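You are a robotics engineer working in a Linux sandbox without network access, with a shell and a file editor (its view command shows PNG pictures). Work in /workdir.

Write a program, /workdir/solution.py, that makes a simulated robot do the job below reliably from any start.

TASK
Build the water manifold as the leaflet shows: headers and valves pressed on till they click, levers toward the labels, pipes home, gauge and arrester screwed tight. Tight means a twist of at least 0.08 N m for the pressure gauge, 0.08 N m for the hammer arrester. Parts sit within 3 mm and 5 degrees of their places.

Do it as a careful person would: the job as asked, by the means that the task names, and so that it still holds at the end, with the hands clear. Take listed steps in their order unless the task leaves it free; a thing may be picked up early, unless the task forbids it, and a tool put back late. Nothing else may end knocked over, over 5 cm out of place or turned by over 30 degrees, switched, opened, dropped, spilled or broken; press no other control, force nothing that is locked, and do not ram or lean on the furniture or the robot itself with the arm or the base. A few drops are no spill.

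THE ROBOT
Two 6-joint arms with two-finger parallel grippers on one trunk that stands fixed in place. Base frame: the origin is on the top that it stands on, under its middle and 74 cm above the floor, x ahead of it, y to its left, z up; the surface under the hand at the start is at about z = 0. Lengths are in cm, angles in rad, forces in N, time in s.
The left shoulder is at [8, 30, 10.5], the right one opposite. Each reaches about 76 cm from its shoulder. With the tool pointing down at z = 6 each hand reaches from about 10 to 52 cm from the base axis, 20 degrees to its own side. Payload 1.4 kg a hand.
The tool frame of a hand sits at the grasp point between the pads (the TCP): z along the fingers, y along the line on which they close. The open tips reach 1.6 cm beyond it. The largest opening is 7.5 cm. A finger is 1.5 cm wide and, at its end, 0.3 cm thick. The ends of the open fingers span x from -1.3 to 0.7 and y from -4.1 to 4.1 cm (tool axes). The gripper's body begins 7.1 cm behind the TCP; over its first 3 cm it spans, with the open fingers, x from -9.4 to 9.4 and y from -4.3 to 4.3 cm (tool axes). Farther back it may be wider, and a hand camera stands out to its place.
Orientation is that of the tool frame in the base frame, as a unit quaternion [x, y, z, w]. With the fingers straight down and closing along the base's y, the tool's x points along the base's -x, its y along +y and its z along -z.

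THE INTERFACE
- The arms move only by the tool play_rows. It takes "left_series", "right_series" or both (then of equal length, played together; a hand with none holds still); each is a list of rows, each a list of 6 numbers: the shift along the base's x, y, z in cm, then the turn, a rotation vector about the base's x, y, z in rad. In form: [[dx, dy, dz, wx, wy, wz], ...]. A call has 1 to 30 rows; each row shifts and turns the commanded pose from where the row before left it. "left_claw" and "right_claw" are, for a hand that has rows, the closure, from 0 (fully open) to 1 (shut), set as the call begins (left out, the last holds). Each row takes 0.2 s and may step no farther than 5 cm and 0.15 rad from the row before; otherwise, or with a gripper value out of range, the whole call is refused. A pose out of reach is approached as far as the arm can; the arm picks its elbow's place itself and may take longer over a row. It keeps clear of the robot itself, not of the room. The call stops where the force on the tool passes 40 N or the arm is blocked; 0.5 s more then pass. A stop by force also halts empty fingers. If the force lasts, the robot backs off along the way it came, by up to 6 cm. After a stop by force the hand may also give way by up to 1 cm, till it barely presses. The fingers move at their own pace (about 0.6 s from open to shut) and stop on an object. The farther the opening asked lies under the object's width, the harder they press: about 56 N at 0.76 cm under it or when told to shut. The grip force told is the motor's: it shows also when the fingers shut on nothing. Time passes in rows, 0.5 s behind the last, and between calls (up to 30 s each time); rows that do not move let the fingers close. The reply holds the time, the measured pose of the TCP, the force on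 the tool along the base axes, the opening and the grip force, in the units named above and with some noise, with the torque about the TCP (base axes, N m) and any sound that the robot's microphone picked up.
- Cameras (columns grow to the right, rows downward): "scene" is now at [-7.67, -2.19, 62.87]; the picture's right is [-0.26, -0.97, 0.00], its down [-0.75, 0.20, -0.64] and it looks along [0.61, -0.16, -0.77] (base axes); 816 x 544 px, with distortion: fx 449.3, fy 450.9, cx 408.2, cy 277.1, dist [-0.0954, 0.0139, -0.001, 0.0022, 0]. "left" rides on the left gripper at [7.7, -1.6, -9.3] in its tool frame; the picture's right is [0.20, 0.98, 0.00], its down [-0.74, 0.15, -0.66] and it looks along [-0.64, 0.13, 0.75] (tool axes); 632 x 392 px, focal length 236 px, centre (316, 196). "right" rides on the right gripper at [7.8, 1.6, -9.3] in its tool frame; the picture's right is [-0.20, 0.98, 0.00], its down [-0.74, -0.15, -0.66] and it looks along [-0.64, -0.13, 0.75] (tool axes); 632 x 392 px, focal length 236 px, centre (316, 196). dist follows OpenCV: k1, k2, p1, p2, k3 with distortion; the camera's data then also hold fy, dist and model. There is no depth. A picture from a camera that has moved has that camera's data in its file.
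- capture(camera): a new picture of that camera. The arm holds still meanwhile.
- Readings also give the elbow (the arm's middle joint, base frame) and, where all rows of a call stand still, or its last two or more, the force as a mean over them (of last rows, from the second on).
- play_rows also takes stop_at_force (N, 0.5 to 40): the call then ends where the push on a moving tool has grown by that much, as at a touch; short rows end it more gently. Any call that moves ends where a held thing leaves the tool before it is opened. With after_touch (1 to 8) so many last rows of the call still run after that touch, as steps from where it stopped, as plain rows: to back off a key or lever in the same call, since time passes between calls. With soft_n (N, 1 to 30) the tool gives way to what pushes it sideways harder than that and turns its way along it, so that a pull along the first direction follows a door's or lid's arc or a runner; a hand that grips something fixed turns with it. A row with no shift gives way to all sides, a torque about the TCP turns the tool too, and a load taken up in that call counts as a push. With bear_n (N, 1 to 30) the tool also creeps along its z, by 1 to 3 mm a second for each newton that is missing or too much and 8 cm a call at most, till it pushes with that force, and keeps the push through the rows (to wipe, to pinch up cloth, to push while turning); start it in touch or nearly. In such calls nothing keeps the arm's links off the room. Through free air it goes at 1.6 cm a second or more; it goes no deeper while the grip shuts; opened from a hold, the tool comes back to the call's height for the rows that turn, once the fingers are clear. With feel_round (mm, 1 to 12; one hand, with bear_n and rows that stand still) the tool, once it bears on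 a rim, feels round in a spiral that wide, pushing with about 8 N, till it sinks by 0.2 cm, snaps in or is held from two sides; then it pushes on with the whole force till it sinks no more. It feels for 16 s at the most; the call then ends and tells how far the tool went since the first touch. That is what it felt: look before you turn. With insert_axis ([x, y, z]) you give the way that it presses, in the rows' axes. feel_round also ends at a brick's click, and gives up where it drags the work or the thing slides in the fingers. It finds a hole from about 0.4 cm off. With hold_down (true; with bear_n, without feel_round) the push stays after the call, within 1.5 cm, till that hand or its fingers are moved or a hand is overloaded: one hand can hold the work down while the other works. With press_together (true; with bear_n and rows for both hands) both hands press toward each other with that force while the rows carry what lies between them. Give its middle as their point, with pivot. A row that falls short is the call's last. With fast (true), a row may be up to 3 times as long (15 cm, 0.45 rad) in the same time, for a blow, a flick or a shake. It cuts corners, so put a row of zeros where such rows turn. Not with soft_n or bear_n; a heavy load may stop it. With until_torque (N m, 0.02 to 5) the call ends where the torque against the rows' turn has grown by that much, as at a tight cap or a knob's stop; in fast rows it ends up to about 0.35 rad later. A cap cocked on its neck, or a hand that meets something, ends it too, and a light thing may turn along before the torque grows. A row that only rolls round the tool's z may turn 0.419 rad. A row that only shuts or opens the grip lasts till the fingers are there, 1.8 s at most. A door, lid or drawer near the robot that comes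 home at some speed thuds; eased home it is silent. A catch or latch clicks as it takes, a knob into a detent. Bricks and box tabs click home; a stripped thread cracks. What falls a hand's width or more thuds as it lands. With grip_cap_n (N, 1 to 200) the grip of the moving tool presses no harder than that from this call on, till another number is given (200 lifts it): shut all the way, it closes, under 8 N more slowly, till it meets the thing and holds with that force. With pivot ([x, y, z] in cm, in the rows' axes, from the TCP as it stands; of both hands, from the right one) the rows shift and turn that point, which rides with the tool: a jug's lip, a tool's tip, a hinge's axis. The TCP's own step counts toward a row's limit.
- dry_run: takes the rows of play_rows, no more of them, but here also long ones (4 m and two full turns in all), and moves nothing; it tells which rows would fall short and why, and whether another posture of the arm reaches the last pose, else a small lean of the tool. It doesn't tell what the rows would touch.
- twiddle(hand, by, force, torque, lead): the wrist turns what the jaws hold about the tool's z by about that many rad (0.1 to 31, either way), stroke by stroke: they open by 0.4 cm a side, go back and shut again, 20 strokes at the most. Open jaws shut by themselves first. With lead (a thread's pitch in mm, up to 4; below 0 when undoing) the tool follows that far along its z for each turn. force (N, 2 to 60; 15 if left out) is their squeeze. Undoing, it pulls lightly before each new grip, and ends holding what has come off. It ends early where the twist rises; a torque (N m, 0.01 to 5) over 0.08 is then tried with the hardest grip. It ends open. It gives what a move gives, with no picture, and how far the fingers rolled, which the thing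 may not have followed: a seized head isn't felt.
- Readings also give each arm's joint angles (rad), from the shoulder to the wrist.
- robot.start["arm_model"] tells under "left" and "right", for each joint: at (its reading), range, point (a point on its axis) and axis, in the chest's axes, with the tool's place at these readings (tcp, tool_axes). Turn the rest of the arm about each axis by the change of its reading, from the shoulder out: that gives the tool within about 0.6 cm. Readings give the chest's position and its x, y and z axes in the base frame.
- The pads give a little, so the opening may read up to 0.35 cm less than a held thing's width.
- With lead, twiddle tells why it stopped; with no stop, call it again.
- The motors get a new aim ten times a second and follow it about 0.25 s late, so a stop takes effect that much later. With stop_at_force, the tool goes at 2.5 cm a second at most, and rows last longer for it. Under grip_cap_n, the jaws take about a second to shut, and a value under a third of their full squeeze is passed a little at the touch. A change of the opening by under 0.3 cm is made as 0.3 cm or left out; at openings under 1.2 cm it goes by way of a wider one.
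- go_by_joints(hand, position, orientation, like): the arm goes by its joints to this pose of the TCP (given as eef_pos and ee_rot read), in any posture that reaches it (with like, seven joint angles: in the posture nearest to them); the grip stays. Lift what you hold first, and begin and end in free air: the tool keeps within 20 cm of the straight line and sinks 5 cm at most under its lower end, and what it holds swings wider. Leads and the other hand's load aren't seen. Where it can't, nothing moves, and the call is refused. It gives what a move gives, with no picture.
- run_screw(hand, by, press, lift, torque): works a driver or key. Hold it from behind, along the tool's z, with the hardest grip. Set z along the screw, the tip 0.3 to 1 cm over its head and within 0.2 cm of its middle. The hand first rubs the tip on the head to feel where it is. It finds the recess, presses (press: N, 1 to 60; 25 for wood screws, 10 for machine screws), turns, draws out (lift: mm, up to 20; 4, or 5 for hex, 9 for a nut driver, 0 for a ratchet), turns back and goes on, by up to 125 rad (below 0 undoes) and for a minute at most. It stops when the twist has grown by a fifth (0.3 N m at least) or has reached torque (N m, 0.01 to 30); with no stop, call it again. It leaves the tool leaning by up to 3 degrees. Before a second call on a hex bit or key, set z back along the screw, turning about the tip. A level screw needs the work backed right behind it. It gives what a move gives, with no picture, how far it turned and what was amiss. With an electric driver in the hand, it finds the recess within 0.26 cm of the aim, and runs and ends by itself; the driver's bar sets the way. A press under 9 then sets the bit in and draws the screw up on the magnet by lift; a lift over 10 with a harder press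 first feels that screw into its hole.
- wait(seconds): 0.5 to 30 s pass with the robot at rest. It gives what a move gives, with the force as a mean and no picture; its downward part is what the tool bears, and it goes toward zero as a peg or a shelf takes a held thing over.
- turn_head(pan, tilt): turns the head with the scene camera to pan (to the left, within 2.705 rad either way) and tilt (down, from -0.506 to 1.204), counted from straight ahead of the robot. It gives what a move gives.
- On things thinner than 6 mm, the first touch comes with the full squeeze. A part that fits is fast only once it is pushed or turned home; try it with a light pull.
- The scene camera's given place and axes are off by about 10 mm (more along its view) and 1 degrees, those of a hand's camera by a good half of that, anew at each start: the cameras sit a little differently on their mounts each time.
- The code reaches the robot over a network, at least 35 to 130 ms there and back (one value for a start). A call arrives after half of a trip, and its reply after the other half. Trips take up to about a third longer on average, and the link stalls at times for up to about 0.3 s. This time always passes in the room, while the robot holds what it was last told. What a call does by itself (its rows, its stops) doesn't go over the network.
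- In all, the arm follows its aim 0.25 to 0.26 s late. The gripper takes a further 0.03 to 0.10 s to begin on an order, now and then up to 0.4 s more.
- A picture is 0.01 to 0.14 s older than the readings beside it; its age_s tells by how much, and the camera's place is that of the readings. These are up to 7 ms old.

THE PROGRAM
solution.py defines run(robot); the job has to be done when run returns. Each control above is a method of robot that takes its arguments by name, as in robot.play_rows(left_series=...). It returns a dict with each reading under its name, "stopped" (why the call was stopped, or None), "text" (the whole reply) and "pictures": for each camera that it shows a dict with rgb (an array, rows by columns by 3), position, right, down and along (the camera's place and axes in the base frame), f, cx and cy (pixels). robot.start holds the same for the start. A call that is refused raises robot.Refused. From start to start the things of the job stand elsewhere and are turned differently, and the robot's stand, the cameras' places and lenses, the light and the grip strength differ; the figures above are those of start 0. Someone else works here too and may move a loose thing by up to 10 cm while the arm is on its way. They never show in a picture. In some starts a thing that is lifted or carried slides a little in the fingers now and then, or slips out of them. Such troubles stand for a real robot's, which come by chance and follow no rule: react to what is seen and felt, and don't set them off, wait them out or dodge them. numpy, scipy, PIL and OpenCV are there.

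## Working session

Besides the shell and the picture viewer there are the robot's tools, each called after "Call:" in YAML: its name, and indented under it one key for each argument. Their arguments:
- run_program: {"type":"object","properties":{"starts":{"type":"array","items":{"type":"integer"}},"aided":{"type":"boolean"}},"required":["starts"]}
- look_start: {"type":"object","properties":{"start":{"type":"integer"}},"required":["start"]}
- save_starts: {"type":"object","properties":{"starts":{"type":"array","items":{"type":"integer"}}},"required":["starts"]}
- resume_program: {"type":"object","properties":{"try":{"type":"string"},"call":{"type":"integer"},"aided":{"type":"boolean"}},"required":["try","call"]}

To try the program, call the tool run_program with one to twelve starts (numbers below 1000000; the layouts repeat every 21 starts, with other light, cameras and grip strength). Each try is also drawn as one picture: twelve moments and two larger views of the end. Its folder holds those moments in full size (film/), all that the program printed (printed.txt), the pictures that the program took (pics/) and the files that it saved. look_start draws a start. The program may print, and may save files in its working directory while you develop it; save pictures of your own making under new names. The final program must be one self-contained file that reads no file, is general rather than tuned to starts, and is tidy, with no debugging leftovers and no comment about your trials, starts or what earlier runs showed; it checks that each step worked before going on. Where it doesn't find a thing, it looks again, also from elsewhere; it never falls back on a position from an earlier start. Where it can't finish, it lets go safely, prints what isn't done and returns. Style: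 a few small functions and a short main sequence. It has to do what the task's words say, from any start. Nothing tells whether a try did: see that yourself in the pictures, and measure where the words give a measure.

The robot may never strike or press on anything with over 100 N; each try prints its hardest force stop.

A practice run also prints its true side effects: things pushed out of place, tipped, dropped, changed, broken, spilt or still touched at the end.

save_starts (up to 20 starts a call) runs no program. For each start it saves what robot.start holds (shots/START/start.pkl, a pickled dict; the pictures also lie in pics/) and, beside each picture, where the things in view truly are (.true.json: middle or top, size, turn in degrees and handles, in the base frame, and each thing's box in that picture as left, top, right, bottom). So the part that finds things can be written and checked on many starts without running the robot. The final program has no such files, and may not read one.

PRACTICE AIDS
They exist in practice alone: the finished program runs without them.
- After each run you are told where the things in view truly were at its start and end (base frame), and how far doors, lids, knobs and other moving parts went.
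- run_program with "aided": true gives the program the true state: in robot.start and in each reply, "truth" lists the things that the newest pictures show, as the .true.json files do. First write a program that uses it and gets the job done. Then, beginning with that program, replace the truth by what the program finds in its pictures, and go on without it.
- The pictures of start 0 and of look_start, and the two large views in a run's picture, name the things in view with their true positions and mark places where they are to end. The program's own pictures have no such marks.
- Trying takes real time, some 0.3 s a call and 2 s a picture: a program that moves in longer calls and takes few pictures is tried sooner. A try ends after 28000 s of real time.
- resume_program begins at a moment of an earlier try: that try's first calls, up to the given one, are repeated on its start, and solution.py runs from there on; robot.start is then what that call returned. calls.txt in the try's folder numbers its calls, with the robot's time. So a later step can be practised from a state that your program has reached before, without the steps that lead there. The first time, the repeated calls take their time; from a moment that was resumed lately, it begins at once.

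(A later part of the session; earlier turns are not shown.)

```bash
cd /workdir; cat src/60_bench.py src/70_plan.py
```

```text
# ---------------------------------------------------------------- the bench

KINDS = (COLD, HOT, GAUGE, ARRESTER, BLUE_VALVE, RED_VALVE, BLUE_PIPE, RED_PIPE, WHITE_PIPE)
TABLE = Body([(WOOD, box((0, 58), (-65, 45), (-3, 0)))])


class Bench:
    """The robot, and what is known of the things before it."""

    def __init__(self, robot):
        self.robot, self.arms = robot, [Arm(robot, hand) for hand in SIDE]
        self.plate, self.built = None, PLATE.body
        self.mounted, self.loose, self.looked_from = [], [], []
        self.slack = {}  # nuts that are on their studs but not tight, and how far each has been turned

    def fixed(self):
        return [(body, self.plate) for body in (*FIXTURES, PLATE.body)] + [(p.kind.body, self.plate @ p.T) for p in self.mounted]

    def add(self, part):
        """Notes a part as mounted; its pose is in the plate's frame. Plate and headers are the cameras' landmark."""
        self.mounted.append(part)
        self.built = joined([p for p in self.mounted if p.kind.family == "header"])

    def done(self, seat):
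        return seat in self.mounted and seat not in self.slack

    def needs(self, kind):
        return sum(seat.kind is kind and seat not in self.mounted for seat in SEATS)

    def misses(self, kind):
        return sum(part.kind is kind for part in self.loose) < self.needs(kind)

    def before_landmark(self):
        return [(p.kind.body, self.plate @ p.T) for p in self.mounted if p.kind.family != "header"] + [
            (p.kind.body, p.T) for p in self.loose]

    def things(self, without=None):
        return self.fixed() + [(part.kind.body, part.T) for part in self.loose if part is not without]

    def obstacles(self, arm, without=None):
        """All that an arm may run into."""
        other = self.arms[arm is self.arms[0]]
        return self.things(without) + other.shape(other.q) + TRUNK

    def ground(self, pts):
        """The height of the table, board or plate under points."""
        x, y, _ = abs(apply(inv(self.plate), pts)).T
        return np.select([(x < 10) & (y < 18), (x < 17.5) & (y < 44)], [PLATE_TOP, BOARD_TOP], 0.0)

    def on_table(self, pts):
        x, y, _ = apply(inv(self.plate), pts).T
        return (x > -36) & (x < 36) & (abs(y) < 58)


def joined(parts):
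    return Body(PLATE.body.solids + [(colour, apply(p.T, pts)) for p in parts for colour, pts in p.kind.body.solids])


def head_picture(bench):
    return View(bench.robot.capture(camera="scene")["pictures"]["scene"])


def find_plate(bench):
    """Finds the mounting plate, turning the head if need be. It lies level, which the picture is put right by."""
    for pan in (None, 0.0, -0.6, 0.6):
        if pan is not None:
            bench.robot.turn_head(pan=pan, tilt=0.9)
        view = head_picture(bench).balance([(TABLE, HERE)])
        arms = [piece for arm in bench.arms for piece in arm.shape(arm.q)]
        rough = suspects(view, [PLATE], arms, lambda p: 0 * p[:, 0] + PLATE_TOP - 0.4, lambda p: TABLE.gap(p) < 4, 3)
        for part in sorted((f.part for f in weigh(view, rough, arms)), key=lambda p: -p.match)[:1]:
            seen = fit(view, PLATE.body, part.T, arms, (2, 2, 2, 0.03, 0.03, 0.1))
            if seen.match > 0.6:
                eye = view.T[:3, 3]
                T = turn(np.cross(seen.T[:3, 2], EZ), eye) @ seen.T
                bench.plate = frame(np.r_[T[:2, 3], PLATE_TOP], EZ, T[:3, 0])
                return
    raise Setback("the mounting plate can't be found")


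def head_view(bench):
    """A picture from the head, placed by the plate in it, and the arms that are in the way."""
    arms = [piece for arm in bench.arms for piece in arm.shape(arm.q)]
    view = head_picture(bench).balance(bench.fixed() + arms)
    seen = track(view, bench.built, bench.plate, arms + bench.before_landmark(), (1.5, 1.5, 1.5, 0.03, 0.03, 0.03))
    if seen.match > 0.45:
        view.T = bench.plate @ inv(seen.T) @ view.T
    return view, arms


def hand_view(bench, arm):
    """A picture from a hand, placed by the arm's pose, and the fingers and load that are in the way."""
    view = arm.capture()
    view.T = arm.pose @ arm.mount
    hand = [(finger_body(round(arm.width, 2)), arm.pose)] + arm.shape(arm.q, 4)[1:]
    return view.balance(bench.things() + hand), hand


def update(bench, view, hidden, region, lost=None):
    """Brings the list of loose parts up to date with a picture, within a region. Pipes are looked for in their rack
    and where they were last seen, unless their kind is the lost one."""
    blockers = bench.fixed() + hidden
    racked = [Part(kind, bench.plate @ shift(hole)) for kind in KINDS if kind.family == "pipe" for hole in RACK_HOLES]
    hints = [part for part in bench.loose + racked if in_sight(view, part, blockers) > 0.5]
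    unseen = [part for part in bench.loose if part not in hints]
    others = blockers + [(part.kind.body, part.T) for part in unseen]
    kinds = [kind for kind in KINDS if bench.needs(kind) and (kind.family != "pipe" or kind is lost)]
    found = recognise(view, hints + suspects(view, kinds, others, bench.ground, bench.on_table), others)
    found = [replace(part, T=grounded(bench, view, part)) for part in found if bench.needs(part.kind) and region(part.place)
             and in_sight(view, part, blockers) > 0.4 and not any(overlap(part, other) for other in unseen)]

    def gone(part):
        return region(part.place) and in_sight(view, part, blockers) > 0.7 and (
            norm(part.place - view.T[:3, 3]) < 27 or colour_match(view, part, blockers).agreement < 0.3)

    bench.loose = found + [part for part in bench.loose if not any(overlap(part, new) for new in found) and not gone(part)]
    return found


def grounded(bench, view, part):
    """A part's pose, moved along the line of sight until it touches what it rests on."""
    corners, ray = apply(part.T, part.kind.body.verts), unit(part.place - view.T[:3, 3])
    height = (corners[:, 2] - bench.ground(corners + 0.15 * (part.place - corners))).min()
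    return shift(ray * height / max(-ray[2], 0.5)) @ part.T if abs(height) < 0.7 else part.T


def in_sight(view, part, blockers):
    """The share of a part that a picture should show."""
    pts = apply(part.T, core_points(part.kind)[0])
    uv = view.project(pts)
    return np.mean(view.inside(uv) & (view.cast(blockers, uv)[0] > apply(inv(view.T), pts)[:, 2] - 0.5))


# ---------------------------------------------------------------- getting about

def room(arm, q, obstacles, enough):
    return clearance(arm.shape(q, 3), obstacles, enough)


def raised(arm, q, height):
    """A posture like q with the hand higher up; it draws back and leans out where it has to."""
    T = arm.pose_at(q)
    inward = unit(np.r_[6, -30 * SIDE[arm.hand], T[2, 3]] - T[:3, 3])
    postures = arm.posture_for(np.array([shift(height * EZ + back * inward) @ T for back in range(0, 30, 2)]))
    postures = postures[postures[:, 2] > FORE_BEND + 0.4]
    return np.clip(postures[0], Q_LOW + 0.05, Q_HIGH - 0.05) if len(postures) else q


def shortfall(arm, route, obstacles, limit):
    """By how much a route comes closer to things than it should; near its ends it may come closer."""
    steps = [np.linspace(a, b, 2 + int(abs(b - a).max() / 0.06))[1:] for a, b in zip(route, route[1:])]
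    postures, worst = np.vstack(steps), 0.0
    ends = [(q, room(arm, q, obstacles, 2.5)) for q in (route[0], route[-1])]
    for q in postures[np.argsort(abs(np.arange(len(postures)) - len(postures) / 2))]:
        need = min(2.5, *(gap - 0.4 + 7 * abs(q - end).max() for end, gap in ends))
        worst = max(worst, need - room(arm, q, obstacles, need))
        if worst >= limit:
            break
    return worst


def travel(bench, arm, goal):
    """Takes an arm to a posture along the lowest route that is clear."""
    start, obstacles, best, least = arm.q, bench.obstacles(arm), None, 1.5
    for a, b in ((0, 0), (4, 4), (0, 7), (7, 0), (8, 8), (13, 5), (5, 13), (13, 13), (19, 19), (26, 26)):
        route = [start, raised(arm, start, a) if a else start, raised(arm, goal, b) if b else goal, goal]
        short = shortfall(arm, route, obstacles, least)
        if short < least:
            best, least = route, short
        if least < 0.01:
            break
    arm.shunned.append(goal)
    if best is None:
        raise Setback("no clear way for the %s arm" % arm.hand)
    arm.follow(best[1:])
    if abs(arm.q - goal).max() > 0.06:
        arm.relax()
        arm.follow([goal])
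    arm.shunned.pop()


def park(bench, arm):
    if abs(arm.q - PARKED[arm.hand]).max() > 0.1:
        travel(bench, arm, PARKED[arm.hand])


def viewpoints(arm, target, distance):
    """Postures in which a hand points at a target, with how far from upright its camera then looks at it."""
    leans = [np.zeros(3)] + [tilt * DEG * rot(k * 45 * DEG * EZ)[0] for tilt in (20, 40, 55) for k in range(8)]
    poses = np.array([pose(rot(lean) @ rot(k * 30 * DEG * EZ) @ DOWN, target) @ shift((1, 0, -distance))
                      for lean in leans for k in range(12)])
    postures, eyes = arm.posture_for(poses), (poses @ arm.mount)[:, :3, 3] - target
    ok = leeway(postures) > 0.1
    return postures[ok], np.arccos(eyes[ok, 2] / norm(eyes[ok], axis=1))


def learn_mount(bench, arm):
    """Finds how the hand's camera really sits, from the open fingers in its picture."""
    view, fingers = arm.capture(), Body(finger_body(round(arm.width, 2)).solids[:6])
    view.balance([(body, inv(arm.pose) @ T) for body, T in bench.fixed()] + [(fingers, HERE)])
    palm = [(Body(finger_body(round(arm.width, 2)).solids[6:]), HERE)]
    fits = [fit(view, fingers, HERE, palm, (1, 1, 1, 0.005, 0.005, 0.005), (16, 10, 6, 4, 3, 2, 2), start=shift(p))
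            for p in ((0, 0, 0), (0.6, 0, -0.6), (-0.6, 0, 0.6), (0, 0, -1))]
    best = max(fits, key=lambda f: f.match)
    arm.finger_mount = arm.mount = inv(best.T) @ arm.mount
    return best.match


def learn_arm(bench, arm, count=7):
    """Looks at the plate from several postures to learn where the hand really is."""
    targets = apply(bench.plate, [(-3, y - 5 * SIDE[arm.hand], 0) for y in (-5, 5)])
    postures = np.vstack([q[slant < 60 * DEG] for q, slant in (viewpoints(arm, p, 16) for p in targets)])
    postures = postures[(leeway(postures) > 0.2) & (abs(postures[:, 5]) < 1.6)]
    obstacles, sightings, tried = bench.obstacles(arm), [], []
    while len(sightings) < count:
        if len(tried) > 2 * count or not len(postures):
            raise Setback("the %s hand's camera can't make out the plate" % arm.hand)
        novelty = np.min([norm((postures - q) * (2, 2, 2, 1, 1, 0.5), axis=1) for q in tried], 0) if tried else 0
        k = np.argmax(novelty - 0.15 * norm(postures - arm.q, axis=1))
        goal, postures = postures[k], np.delete(postures, k, 0)
        if room(arm, goal, obstacles, 4.5) < 4.5:
            continue
        tried.append(goal)
        try:
            travel(bench, arm, goal)
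        except Setback:
            continue
        view, hand = hand_view(bench, arm)
        others = hand + bench.before_landmark()
        rough = track(view, bench.built, bench.plate, others, (3, 3, 3, 0.1, 0.1, 0.1), 50 if len(sightings) < 3 else 20)
        seen = fit(view, bench.built, rough.T, others, (3, 3, 3, 0.1, 0.1, 0.1), pivot=bench.plate[:3, 3])
        if seen.match > 0.55 and seen.count > 100:
            doubt = np.linalg.inv(seen.info + 1e-3 * np.eye(6)) + np.diag([0.12] * 3 + [0.006] * 3) ** 2
            sightings.append(SimpleNamespace(q=arm.q, plate=bench.plate, seen=inv(view.T) @ seen.T,
                                             weight=np.linalg.inv(np.linalg.cholesky(doubt))))
            calibrate(arm, sightings)


# ---------------------------------------------------------------- choosing grips

LIFT = 4.0
SPINS = np.array([turn(k * 30 * DEG * EZ) for k in range(12)])


def handles(kind):
    """Where a kind may be gripped: middle, bearing of the closing line in degrees, width, cost, and whether it
    can be fitted by that grip."""
    if kind.family == "header":
        outlets, middle = (4, -8.6) if kind is COLD else (2, -3.2)
        return [((0, y, 1.6), 0, 2.8, 0.15 * abs(y - middle), abs(y - middle) < 3.5)
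                for y in np.arange(0, 1 - PITCH * outlets, -PITCH / 2)] + [
            ((0, y, 4.6), 90, 1.56, 0.5 + 0.15 * abs(y - middle), False) for y in -PITCH * np.arange(outlets)]
    return {"gauge": [((0, 0, 3.5), 90, 5.0, 0, True), ((0, 0, 0.65), 90, 1.95, 0.6, False)],
            "arrester": [((0, 0, z), 90, 2.48, cost, z > 4) for z, cost in ((3.2, 0.4), (4.8, 0), (6.6, 0.1))],
            "pipe": [((0, 0, z), 90, 1.6, cost, z > 5) for z, cost in ((4, 0.2), (5.6, 0), (7.4, 0.1))],
            "valve": [((0, 0, 5.4), 90, 2.32, 0, True),
                      *(((-0.53, 0.01 * -bearing, z), bearing, 3.42, 0, False) for z in (3.6, 4.9) for bearing in (-10, 10)),
                      *(((0, 0, 5.4), bearing, 2.32, 0.5, False) for bearing in (60, 120)),
                      *(((0, 0, 1.4), bearing, 2.32, 0.8, False) for bearing in (0, 45, 90, 135))]}[kind.family]


@dataclass
class Grip:
    """A way to hold a part: the tool's pose in the part's frame, and the handle's middle and width."""
    T: np.ndarray
    middle: tuple
    width: float
    cost: float
    fits: bool


@lru_cache(None)
def grips(kind):
    found = []
    for (middle, bearing, width, cost, fits), flip, lean, depth in product(
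            handles(kind), (1, -1), range(-180, 180, 10), (-0.4, 0.3, 0.8)):
        y = flip * rot(bearing * DEG * EZ)[:, 0]
        z = rot(lean * DEG * y) @ -EZ
        T = frame(middle - depth * z, z, np.cross(y, z))
        if clearance([(hand_body(round(width + 0.5, 1)), T)], [(kind.body, HERE)], 0.1) >= 0.1:
            found.append(Grip(T, middle, width, cost + 0.4 * (depth + 0.4), fits and abs(lean) <= 45))
    return found


def same_poses(part):
    """The poses that a part can't be told apart in."""
    flips = [HERE, turn(np.pi * EX, part.kind.body.mid)] if part.kind.family == "pipe" else [HERE]
    return [part.T @ flip @ spin for flip in flips for spin in (SPINS if part.kind.round else [HERE])]


def resting_places(bench, part, count=10):
    """Poses, with their costs, in which a part may be put down for a new grip: on free and level spots."""
    spots = apply(bench.plate, [(x, y, 0) for x in (-13.7, -7, 0, 7) for y in range(-42, 43, 6)])
    spots[:, 2] = bench.ground(spots)
    things = bench.things(part)[2:]
    free = np.min([body.gap(apply(inv(T), spots + EZ), 10) for body, T in things], 0)
    cost = 0.15 * np.maximum(8 - free, 0) + 0.01 * norm(spots - part.place, axis=1)
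    cost += 0.02 * norm(spots - apply(bench.plate, (-12, -4, 0)), axis=1) + 99 * (free < 3)
    rests = [(R, 0 if R is UPRIGHT else 0.5) for R in part.kind.rests if R is not ON_END]
    return [(shift(spots[k]) @ spin @ shift(-apply(R, part.kind.body.mid) * (1, 1, 0) - apply(R, part.kind.body.verts)[:, 2].min() * EZ) @ R,
             cost[k] + extra) for k in np.argsort(cost)[:count] for R, extra in rests for spin in SPINS]


def reach_costs(arm, tools, floor, least_leeway):
    """What each of these tool poses costs an arm, going only by its reach and by a level floor."""
    tilt, slope = np.arccos(np.clip(-tools[:, 2, 2], -1, 1)), abs(tools[:, 2, 1])
    ok = (tilt < 62 * DEG) & (slope < 0.6) & ((tools[:, 2] @ HAND_CORNERS).min(1) > floor - 0.05)
    at, above = arm.posture_for(tools[ok]), arm.posture_for(backed(tools[ok], LIFT))
    spare = np.minimum(leeway(at), leeway(above) + 0.03)
    stretch = np.maximum(norm(tools[ok, :2, 3] - (6, -30 * SIDE[arm.hand]), axis=1) - 50, 0) / 4
    shun = sum(np.maximum(2 - 4 * norm(above - q, axis=1), 0) for q in arm.shunned)
    cost = np.full(len(tools), np.inf, np.float32)
    cost[ok] = np.where(spare > least_leeway, 5 * np.maximum(0.25 - spare, 0) + stretch + shun, np.inf)
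    return cost + 0.6 * (tilt / (45 * DEG)) ** 2 + 3 * slope ** 2


HAND_CORNERS = np.c_[hand_body(3.5).verts, np.ones(len(hand_body(3.5).verts))][ConvexHull(hand_body(3.5).verts).vertices].T


def opening(bench, arm, part, T, grip):
    """How wide the fingers may be on their way down to a grip on a part at T, and the room that this leaves."""
    obstacles, best = bench.things(part), (None, 0.2)
    for width in (round(min(OPEN, grip.width + extra), 1) for extra in (2.0, 1.0)):
        hands = [(hand_body(width), backed(T @ grip.T, height)) for height in (0, LIFT / 2, LIFT)]
        if clearance(hands[:1], obstacles[:2], 0.05) < 0.05 or clearance(hands, [(part.kind.body, T)], 0.15) < 0.15:
            continue
        gap = clearance(hands + arm.shape(arm.posture_for(T @ grip.T))[-2:], obstacles[2:], 1.0)
        gap = min(gap, (width - grip.width) / 2)
        if gap > best[1]:
            best = width, gap
        if gap >= 0.5:
            break
    return best


def elbow_room(arm, T):
    """How far a hand at T keeps from the robot's trunk and from its own upper arm."""
    return clearance([(hand_body(OPEN), T)], TRUNK + arm.shape(arm.posture_for(T))[-3:-2], 3.5)


def rests_well(bench, part, T):
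    """Whether a part put down at T would be on one level and clear of everything."""
    corners = apply(T, part.kind.body.verts)
    around = np.vstack([corners + 0.8 * way for way in (EX, -EX, EY, -EY)])
    return np.ptp(bench.ground(around)) == 0 and clearance([(part.kind.body, T)], bench.things(part)[2:], 1.5) >= 1.5


def plan(bench, part, seat, holder=None):
    """The first move of the best way to get a part to its seat, by as many as three grips; None if there is none.
    With a holder, the way begins with that arm's grip, and may end at a resting place if it has to."""
    kind = part.kind
    starts, ends = [part.T] if holder else same_poses(part), same_poses(Part(kind, bench.plate @ seat.T))[:len(SPINS)]
    places = [(T, 0) for T in starts] + resting_places(bench, part) + [(T, 0) for T in ends]
    number = np.arange(len(places))
    is_start, is_end = number < len(starts), number >= len(places) - len(ends)
    floors = np.where(is_end, PLATE_TOP, [apply(T, kind.body.verts)[:, 2].min() for T, _ in places])
    margins = np.where(is_start | is_end, 0.07, 0.15)
    choices = [(arm, grips(kind), margins) for arm in bench.arms]
    if holder:
        choices.append((holder, [replace(holder.grip, T=inv(holder.held.T))], margins / 2))
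    ways, columns = [(arm, grip) for arm, some, _ in choices for grip in some], []
    for arm, some, least in choices:
        tools = np.array([grip.T for grip in some])
        columns.append([reach_costs(arm, T @ tools, floor, m) + extra / 2 for (T, extra), floor, m in zip(places, floors, least)])
    cost = np.float32(np.hstack(columns) + [grip.cost / 2 for _, grip in ways])
    cost[np.ix_(is_end, [not grip.fits for _, grip in ways])] = np.inf
    finish, widths = np.float32(np.where(is_end, 0, np.where(is_start, np.inf, 50 if holder else np.inf))), {}
    if holder:
        cost[0], cost[0, -1], widths[0, len(ways) - 1] = np.inf, 0, holder.width
    for _ in range(600):
        moves = cheapest_moves(cost, is_start, finish)
        unchecked = [(p, g) for a, g, b in moves for p in (a, b) if (p, g) not in widths]
        if not unchecked:
            return next((SimpleNamespace(arm=ways[g][0], grip=ways[g][1], start=places[a][0], goal=places[b][0], final=is_end[b],
                                         width=widths[a, g], release=widths[b, g], cost=cost[a, g], steps=len(moves)) for a, g, b in moves), None)
        for p, g in unchecked:
            (arm, grip), T = ways[g], places[p][0]
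            if not (is_start[p] or is_end[p] or rests_well(bench, part, T)):
                cost[p] = np.inf
                break
            widths[p, g], gap = opening(bench, arm, part, T, grip)
            cramp = 3.5 - elbow_room(arm, T @ grip.T)
            cost[p, g] += 0.8 * (1 - gap) + 0.3 * cramp ** 2 if widths[p, g] and cramp < 3.5 else np.inf
    return None


def cheapest_moves(cost, is_start, finish):
    """The cheapest chain of (place, grip, next place); cost has a row for each place, and finish is the cost of ending there."""
    onward, tables = finish, []
    for _ in range(3):
        by_grip = (cost[np.isfinite(onward)] + onward[np.isfinite(onward), None]).min(0)
        tables.append((onward, by_grip))
        from_place = (cost + by_grip).min(1) + 2
        onward = np.where(is_start, np.inf, np.minimum(finish, from_place))
    place, moves = np.argmin(np.where(is_start, from_place, np.inf)), []
    left = from_place[place] if is_start[place] else np.inf
    while left < finish[place]:
        onward, by_grip = tables.pop()
        grip = np.argmin(cost[place] + by_grip)
        moves.append((place, grip, np.argmin(cost[:, grip] + onward)))
        place = moves[-1][2]
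        left = onward[place]
    return moves
```

```bash
cd /workdir; cat src/80_steps.py src/90_main.py; cat dev/ex6.py dev/p3.py dev/p1.py
```

```text
# ---------------------------------------------------------------- looking for parts

LOOKOUTS = [(x, y, -PLATE_TOP) for x, ys in ((-16, (-4, -24, -44)), (7, (-44, -26, -4, 18, 38)), (-16, (38, 18))) for y in ys]


def anywhere(point):
    return True


def take_turn(bench, arm):
    park(bench, bench.arms[arm is bench.arms[0]])


def survey(bench, lost=None):
    for arm in bench.arms:
        park(bench, arm)
    update(bench, *head_view(bench), anywhere, lost)


def inspect(bench, spot, lost=None, distance=12):
    """Looks at a spot from close by, from a side that hasn't been tried lately."""
    arm = bench.arms[int(spot[1] < -3)]
    take_turn(bench, arm)
    if arm.width < OPEN - 0.3:
        arm.set_width(OPEN)
    postures, slant = viewpoints(arm, spot, distance)
    cost = slant + 0.2 * norm(postures - arm.q, axis=1)
    for q in bench.looked_from[-4:] + arm.shunned:
        cost += np.maximum(0.8 - norm(postures - q, axis=1), 0)
    obstacles = bench.obstacles(arm)
    goal = next((q for q in postures[np.argsort(cost)] if room(arm, q, obstacles, 2.5) >= 2.5), None)
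    if goal is None:
        raise Setback("no place to look from")
    bench.looked_from.append(goal)
    travel(bench, arm, goal)
    for part in update(bench, *hand_view(bench, arm), lambda point: norm((point - spot)[:2]) < distance + 3, lost):
        part.sure &= norm((part.place - spot)[:2]) < 8


def search(bench, kinds, near=None):
    """Looks all over the table with the hands' cameras, until no part of these kinds is missing."""
    spots = list(apply(bench.plate, LOOKOUTS))
    if near is not None:
        spots = [near * (1, 1, 0) + 2 * EZ] + sorted(spots, key=lambda spot: norm(spot - near))
    for spot in spots:
        missing = [kind for kind in kinds if bench.misses(kind)]
        if not missing:
            return
        try:
            inspect(bench, spot, missing[0], 17)
        except Setback:
            continue


# ---------------------------------------------------------------- picking up and putting down

SLIPS = np.array([shift((x, 0, z)) @ turn(a * DEG * EY) for x, z, a in product(
    np.arange(-1.2, 1.3, 0.2), np.arange(-1.2, 1.7, 0.2), range(-21, 22, 3))])


def check_before_grip(bench, arm, part, move):
    """Looks at a part from just above its grip, and corrects its pose."""
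    view, hand = hand_view(bench, arm)
    others, handle = bench.things(part) + hand, shift(move.grip.middle)
    seen = track(view, part.kind.body, move.start, others, (0.5, 0.5, 0.05, 0.03, 0.03, 0.1))
    moved = step_between(move.start @ handle, seen.T @ handle)
    LOG("  pre", seen.match, moved[:3], moved[3:] / DEG)
    if seen.match < 0.45 or norm(moved[:3]) > 1.2 or norm(moved[3:]) > 0.25:
        raise Setback("the %s isn't where it was" % part.kind.name)
    part.T = seen.T
    for rival in recognise(view, [replace(part, sure=True)], others)[:1]:
        if rival.kind is not part.kind or norm(step_between(part.T, rival.T)[3:]) > 1:
            bench.loose[bench.loose.index(part)] = replace(rival, T=grounded(bench, view, rival))
            raise Setback("the %s isn't what it seemed" % part.kind.name)


def pick(bench, part, move):
    arm, grip = move.arm, move.grip
    take_turn(bench, arm)
    arm.set_width(move.width)
    above, part.sure = arm.posture_for(backed(move.start @ grip.T, LIFT)), False
    travel(bench, arm, above)
    arm.shunned.append(above)
    check_before_grip(bench, arm, part, move)
    tool = part.T @ grip.T
    arm.arrive(backed(tool, LIFT - 0.5), 0.3)
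    try:
        arm.slide(backed(tool, 0.5))
        arm.settle(tool, False, 1.2, 4)
        if norm((arm.pose - tool)[:3, 3]) > 0.7:
            raise Setback("something is in the fingers' way")
        arm.set_width(0)
        if abs(arm.width - grip.width + 0.1) > 0.5:
            raise Setback("the fingers missed the %s" % part.kind.name)
    except Setback:
        let_go(arm, move.width)
        raise
    off = step_between(HERE, inv(arm.pose) @ tool)
    bench.loose.remove(part)
    arm.shunned.pop()
    arm.hold(Part(part.kind, shift(off[:3] * (1, 0, 1)) @ turn(off[4] * EY) @ inv(grip.T)), grip)
    arm.slide(backed(arm.pose, LIFT))


def look_at_load(bench, arm):
    """Sees how the part sits in the fingers now; it may have slid and turned between the pads. Returns the picture."""
    view, hand = hand_view(bench, arm)
    held, camera, fingers, fits = arm.held, view.T, [(hand[0][0], HERE)], []
    view.T = arm.mount
    for pitch in (0, 35, -35, 70, -70):
        guess = turn(pitch * DEG * EY) @ held.T
        fits += [fit(view, held.kind.body, T, fingers, (0.15, 0.03, 0.15, 0.015, 0.025, 0.03), pivot=np.zeros(3))
                 for T in [guess] + likeliest(view, held.kind.body, guess, fingers, SLIPS)]
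        seen = max(fits, key=lambda f: f.match * min(f.count, 40) / 40 + 0.08 * (f is fits[0]))
        if seen.match > 0.45:
            break
    LOG("   load", [round(float(f.match), 2) for f in fits[:4]], len(fits), seen.match, seen.count, err(held.T, seen.T))
    view.T = camera
    if seen.match > 0.3:
        held.T = seen.T
    return view, [hand[0], arm.shape(arm.q)[1]], seen.match > 0.3


def let_go(arm, width):
    arm.hold(None)
    arm.play([arm.q])
    arm.set_width(width)
    arm.slide(backed(arm.pose, LIFT))


def put_down(bench, arm, move):
    travel(bench, arm, arm.posture_for(backed(move.goal @ move.grip.T, LIFT)))
    *_, sure = look_at_load(bench, arm)
    tool = move.goal @ inv(arm.held.T)
    arm.slide(backed(tool, 0.8))
    arm.settle(shift(-0.2 * EZ) @ tool, False, 1.2, 5, 1.0)
    bench.loose.append(Part(arm.held.kind, move.goal, sure=sure))
    let_go(arm, move.release)


# ---------------------------------------------------------------- fitting parts

NUT_GRIPS = {GAUGE: (4.1, OPEN, 25), ARRESTER: (3.8, 4.8, 55)}  # the tool's height, the opening and the squeeze
TIGHT = 0.16  # N m beyond the arm's own friction: twice what is asked


def drift(bench, view, hand):
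    """The move from where things are to where the arm, in its present posture, takes them to be."""
    seen = track(view, bench.built, bench.plate, hand + bench.before_landmark(), (0.3, 0.3, 0.3, 0.01, 0.01, 0.01), 12)
    if seen.match < 0.4:
        raise Setback("the plate can't be made out")
    return seen.T @ inv(bench.plate)


def seating_pose(bench, arm, goal):
    """The tool's pose that would bring the held part to goal, going by one picture of both."""
    view, hand, sure = look_at_load(bench, arm)
    if not sure:
        raise Setback("the %s can't be made out in the fingers" % arm.held.kind.name)
    return drift(bench, view, hand) @ goal @ inv(arm.held.T)


def misfit(arm, tool):
    """How far the held part is from where it would be with the tool at a pose."""
    return step_between(tool @ arm.held.T, arm.pose @ arm.held.T)


def line_up(bench, arm, goal):
    """Brings the held part to just above its seat; returns the tool's pose for the seated part."""
    gate = shift((ENTRY[arm.held.kind.family] + 0.5) * EZ)
    for _ in range(6):
        tool = seating_pose(bench, arm, goal)
        off = misfit(arm, gate @ tool)
        LOG("  lineup", off[:3], off[3:] / DEG)
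        if norm(off[:2]) < 0.1 and abs(off[2]) < 0.3 and norm(off[3:]) < 1.5 * DEG:
            break
        arm.settle(gate @ tool, True, 1.3, 5)
    if norm(off[:2]) > 0.35 or norm(off[3:]) > 4 * DEG:
        raise Setback("the %s can't be lined up" % arm.held.kind.name)
    return tool


def insert(bench, arm, goal):
    """Lowers the held part onto its seat, as far as it goes by itself; returns the tool's pose for the seated part."""
    tool, entry = line_up(bench, arm, goal), ENTRY[arm.held.kind.family]
    for height in (entry - 0.6, 0):
        arm.settle(shift(height * EZ) @ tool, False, 1.2, 5, 1.0)
    tool = seating_pose(bench, arm, goal)
    LOG("  down", misfit(arm, tool)[:3], misfit(arm, tool)[3:] / DEG, arm.reply[arm.hand + "_force"])
    if misfit(arm, tool)[2] > entry - 0.25:
        raise Setback("the %s didn't go in" % arm.held.kind.name)
    return tool


def press_home(arm, tool):
    """Presses harder and harder until the part clicks."""
    for push in (5, 10, 15, 20, 25, 30, 34, 37, 40, 43):
        if not arm.clicked:
            arm.settle(arm.pose if push > 5 else tool, False, 1.0, 2, push)
            LOG("  press", push, misfit(arm, tool)[:3], misfit(arm, tool)[3:] / DEG, arm.reply[arm.hand + "_force"], arm.width)
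    arm.play([arm.q])
    LOG("  unloaded", misfit(arm, tool)[:3], misfit(arm, tool)[3:] / DEG, arm.reply[arm.hand + "_force"], arm.width)
    if not arm.clicked:
        raise Setback("the %s didn't click" % arm.held.kind.name)


def height_seen(bench, arm, seat):
    """How far above its seat a part shows; infinite if it doesn't show there."""
    view, hand = hand_view(bench, arm)
    T = drift(bench, view, hand) @ bench.plate @ seat.T
    others = [(body, at) for body, at in bench.things() if norm(at - bench.plate @ seat.T) > 1e-6 or body is not seat.kind.body]
    fits = [fit(view, seat.kind.body, T, others + hand, (0.1, 0.1, 0.5, 0.02, 0.02, 0.05), start=shift(z * EZ) @ T) for z in (0, 0.6, 1.2)]
    seen = max(fits, key=lambda f: f.match)
    LOG("  seen", [round(float(f.match), 2) for f in fits], err(T, seen.T))
    return seen.T[2, 3] - T[2, 3] if seen.match > 0.3 else np.inf


def fit_on(bench, arm, move, seat):
    travel(bench, arm, arm.posture_for(backed(move.goal @ move.grip.T, LIFT)))
    arm.clicked = False
    try:
        tool = insert(bench, arm, move.goal)
        if seat.kind not in NUT_GRIPS:
            press_home(arm, tool)
    except Setback:
        if not arm.clicked:
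            arm.grip = replace(arm.grip, cost=arm.grip.cost + 4)
            arm.slide(backed(arm.pose, LIFT))
            raise
    let_go(arm, move.release)
    if height_seen(bench, arm, seat) > (1.0 if seat.kind in NUT_GRIPS else 0.6):
        LOG("NOT SEEN AT SEAT")
    bench.add(seat)
    if seat.kind in NUT_GRIPS:
        bench.slack[seat] = 0.0


def stroke(arm, T, lean):
    """The postures of the longest clockwise turn that an arm can make about a nut, gripping it at T."""
    postures = arm.posture_for(np.array([T @ turn(-a * EZ) @ pose(DOWN) @ turn(lean * EY) for a in np.arange(180) * 0.07]))
    ends = np.r_[-1, np.nonzero(leeway(postures) < 0.05)[0], len(postures)]
    k = np.diff(ends).argmax()
    return postures[ends[k] + 1:ends[k + 1]]


def twists(arm, segments, push):
    """Goes through the segments of a stroke, and gives the torque at the end of each."""
    for segment in segments:
        arm.follow(segment, 0.8, push)
        yield arm.reply[arm.hand + "_torque"][2]


def turn_down(bench, arm, seat, postures):
    """Turns a nut stroke by stroke until it is tight. The grip is such that it slips on a nut that is well tight."""
    _, width, squeeze = NUT_GRIPS[seat.kind]
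    segments = np.array_split(postures[1:], 1 + len(postures) // 11)
    idle, firm = list(twists(arm, segments, 0)), 0
    LOG("  idle", idle)
    for _ in range(12):
        arm.follow(postures[:1 + np.argmin(norm(postures - arm.q, axis=1))][::-1], 1.3)
        arm.set_width(0, grip_cap_n=squeeze)
        if arm.width < 1.5:
            raise Setback("the %s isn't on its stud" % seat.kind.name)
        for twist, friction, segment in zip(twists(arm, segments, 3.0), idle, segments):
            bench.slack[seat] += 0.07 * len(segment)
            firm = firm + 1 if twist > friction + TIGHT else 0
            LOG("  twist", twist, bench.slack[seat], arm.width)
            if firm == 2:
                return
        arm.play([arm.q])
        arm.set_width(width, grip_cap_n=200)
    raise Setback("the %s doesn't get tight" % seat.kind.name)


def screw_tight(bench, seat):
    height, width, _ = NUT_GRIPS[seat.kind]
    T = bench.plate @ seat.T @ shift(height * EZ)
    options = [(stroke(arm, T, lean * DEG), arm, abs(lean)) for arm in bench.arms for lean in (0, 8, -8)]
    postures, arm, _ = max(options, key=lambda option: len(option[0]) - 2 * option[2])
    take_turn(bench, arm)
    arm.set_width(width)
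    start = arm.pose_at(postures[0])
    travel(bench, arm, np.clip(arm.posture_for(backed(start, 7)), Q_LOW + 0.03, Q_HIGH - 0.03))
    try:
        arm.slide(start)
        turn_down(bench, arm, seat, postures)
    finally:
        arm.play([arm.q])
        arm.set_width(width, grip_cap_n=200)
        arm.slide(backed(arm.pose, 7))
    if height_seen(bench, arm, seat) > 0.4:
        LOG("NOT SEEN DOWN")
    del bench.slack[seat]


# ---------------------------------------------------------------- the job

def fetch(bench, seat):
    """Picks up a part for a seat, or does what must come first: finding one, or taking a close look at it."""
    if not any(part.kind is seat.kind for part in bench.loose):
        survey(bench, seat.kind)
        search(bench, [seat.kind])
    parts = sorted((p for p in bench.loose if p.kind is seat.kind), key=lambda p: (not p.sure, -p.T[2, 2] ** 2))
    for part in parts:
        if not part.sure:
            return inspect(bench, part.place, seat.kind if bench.misses(seat.kind) else None)
        move = plan(bench, part, seat)
        if move:
            return pick(bench, part, move)
    for part in parts:
        part.sure = False
    search(bench, [seat.kind])
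    raise Setback("no %s can be %s" % (seat.kind.name, "gripped" if parts else "found"))


def deliver(bench, arm, seat):
    """Fits the held part or puts it down for a better grip; if it has slipped out, finds it again."""
    kind, place = arm.held.kind, apply(arm.pose, arm.held.place)
    arm.set_width(0)
    if arm.width < 0.8:
        LOG("DROPPED", place)
        let_go(arm, OPEN)
        return search(bench, [kind], place)
    if not look_at_load(bench, arm)[-1]:
        arm.grip = replace(arm.grip, fits=False)
    move = plan(bench, Part(kind, arm.pose @ arm.held.T), seat, arm)
    if not move:
        raise Setback("no place for the %s" % kind.name)
    return fit_on(bench, arm, move, seat) if move.final else put_down(bench, arm, move)


def advance(bench, seat):
    """Does the next thing toward filling a seat."""
    for arm in bench.arms:
        if arm.held:
            return deliver(bench, arm, seat)
    return screw_tight(bench, seat) if seat in bench.slack else fetch(bench, seat)


def fill(bench, seat):
    for _ in range(14):
        try:
            advance(bench, seat)
        except (Setback, bench.robot.Refused) as trouble:
            LOG("SETBACK", trouble)
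        if bench.done(seat):
            return
    raise Setback("the %s can't be fitted" % seat.kind.name)


def prepare(robot):
    bench = Bench(robot)
    find_plate(bench)
    update(bench, *head_view(bench), anywhere)
    for arm in bench.arms:
        learn_mount(bench, arm)
    survey(bench)
    for arm in bench.arms:
        take_turn(bench, arm)
        learn_arm(bench, arm)
    search(bench, KINDS)
    return bench


def run(robot):
    bench = prepare(robot)
    for seat in SEATS:
        if not bench.done(seat):
            fill(bench, seat)
    for arm in bench.arms:
        park(bench, arm)
import pickle
def run(robot):
    rng=np.random.default_rng(0); out=[]
    L,R=arms=[Arm(robot,h) for h in SIDE]
    def go(a,q): a.follow([raised(a,a.q,10),raised(a,q,6),q])
    go(L,PARKED['left'])
    def probe(a,goal):
        P=np.linspace(a.q,goal,25); T=[a.aim]+[forward(a.hand,q) for q in P[1:]]
        r=robot.dry_run(**{a.hand+'_series':[step_between(A,B).tolist() for A,B in zip(T,T[1:])]})
        out.append((a.hand,P,[x.q for x in arms],a.width,r['text']))
    def sample(a,box):
        while True:
            p=box(); lean=rot(rng.uniform(0,55)*DEG*rot(rng.uniform(0,6.3)*EZ)[0])
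            q=inverse(a.hand,pose(lean@rot(rng.uniform(0,6.3)*EZ)@DOWN,p))
            if leeway(q)>0.05: return q
    go(R,inverse('right',pose(DOWN,(26,-30,16))))
    for w in (7.5,3.5):
        R.set_width(w)
        for i in range(120): probe(R,sample(R,lambda:(6,-30,rng.uniform(1.5,6))+rng.uniform(7,15)*rot(rng.uniform(-1.2,1.4)*EZ)[:,0]))
    for i in range(140): probe(R,sample(R,lambda:np.r_[rng.uniform(6,22),rng.uniform(-22,14),rng.uniform(1.5,14)]))
    for i in range(100): probe(R,sample(R,lambda:np.r_[rng.uniform(12,34),rng.uniform(12,34),rng.uniform(1.5,14)]))
    pickle.dump(out,open('dry.pkl','wb')); print(out[0][-1][-300:])
exec(open('/workdir/dev/p1.py').read().split("if __name__")[0])
from multiprocessing import Pool
def pose_from(t,k):
    yaw,tilt=t['yaw']*DEG,t['tilt']*DEG; h=lambda a:np.array([np.cos(a),np.sin(a),0])
    if k.family=='header':
        R=rot(EZ*(yaw+np.pi/2))
        if t['tilt']>45: R=R@rot(EY*-tilt)
    elif t['tilt']<20 or k.family in('gauge','pipe'): R=rot(EZ*(yaw+np.pi/2))@rot(EX*tilt)
    elif k.family=='arrester': R=frame((0,0,0),h(yaw+np.pi/2)*np.sin(tilt)+EZ*np.cos(tilt),EZ)[:3,:3]
    else:
        def Rof(a):
            z=h(a)*np.sin(tilt)+EZ*np.cos(tilt); y=unit(-EZ+z*z[2]); return np.column_stack([np.cross(y,z),y,z])@rot(EZ*-15*DEG)
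        def e(a): y=-Rof(a)[:,1]; return abs((np.arctan2(y[1],y[0])-yaw+np.pi)%(2*np.pi)-np.pi)
        R=Rof(min(np.arange(0,360,2)*DEG,key=e))
    return pose(R,np.array(t['centre'])-R@k.body.mid)
def layout(s):
    b=load_ck('/workdir/runs/016_start1/'+sorted(f for f in os.listdir('/workdir/runs/016_start1') if f.startswith('ck') and len(f)==8)[0]); b.plate=P0.copy(); b.mounted=[]; b.loose=[]
    for a in b.arms: a.bias=np.zeros(6); a.base=HERE; a.width=OPEN; a.shunned=[]
    for t in truth(s)+truth(s+21):
        if t['name'] in [k.name for k in KINDS] and all(norm(p.place-t['centre'])>0.8 for p in b.loose):
            k=kind_of(t['name']); b.loose.append(Part(k,pose_from(t,k)))
    return b
def sim(s,upto=10,out=None):
    b=layout(s); out=[]; n=0; cpu=time.process_time()
    for seat in SEATS[:upto]:
        c=[p for p in b.loose if p.kind is seat.kind]
        if not c: b.add(seat); continue
        for part in c:
            m=plan(b,part,seat)
            if m: break
        else: out.append('NONE %s %s'%(part.kind.name[:6],part.place.round(0)))
        if m:
            n+=m.steps
            if m.cost>2.2 or '-v' in sys.argv: out.append('%s %s %s'%(part.kind.name[:6],part.place.round(0),desc(m)))
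        b.loose.remove(part); b.add(seat)
    return '%d grips %d cpu %.0f: '%(s,n,time.process_time()-cpu)+'; '.join(out)
if __name__=='__main__':
    with Pool(2) as P:
        for r in P.imap(sim,[int(a) for a in sys.argv[1:] if a[0]!='-'] or range(21)): print(r)
exec(open('/workdir/dev/dv2.py').read())
def desc(m,part=None):
    if not m: return 'NONE'
    T=m.start@m.grip.T; G=m.goal@m.grip.T
    return '%s steps %d h%s w%.1f/%.1f tilt %.0f->%.0f to %s up%.0f cost %.1f'%(m.arm.hand,m.steps,np.round(m.grip.middle,1),m.width,m.release,angle(T[:3,2],-EZ)/DEG,angle(G[:3,2],-EZ)/DEG,m.goal[:3,3].round(0),m.goal[2,2],m.cost)
def load_ck(f):
    d=pickle.load(open(f,'rb')); b=Bench.__new__(Bench); vars(b).update(d['rest']); b.plate,b.mounted,b.arms,b.built,b.slack=d['plate'],[],[],PLATE.body,{}
    for k in d['mounted']: b.add(SEATS[k])
    b.loose=[Part(kind_of(n),*r) for n,*r in d['loose']]
    for a in d['arms']: x=Arm.__new__(Arm); x.shunned=[]; vars(x).update(a); x.told=forward(x.hand,PARKED[x.hand]); b.arms.append(x)
    return b
if __name__=='__main__':
    b=load_ck('/workdir/runs/013_start1/ck43.pkl')
    for seat in SEATS[:6]+SEATS[10:11]:
        c=[p for p in b.loose if p.kind is seat.kind]
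        if not c: print(' no',seat.kind.name); b.add(seat); continue
        part=c[0]
        for i in range(4):
            t0=time.time(); m=plan(b,part,seat); print(' ',seat.kind.name[:12],part.place.round(0),desc(m,part),'cpu %.1f'%(time.time()-t0))
            if not m: break
            b.loose.remove(part); m.arm.hold(Part(part.kind,inv(m.grip.T)),m.grip); m.arm.width=m.grip.width
            t0=time.time(); m2=plan(b,Part(part.kind,shift(4*EZ)@m.start),seat,m.arm); print('     held',desc(m2),'cpu %.1f'%(time.time()-t0)); m.arm.hold(None)
            if m2.final: break
            part.T=m2.goal; b.loose.append(part)
        b.add(seat)
```

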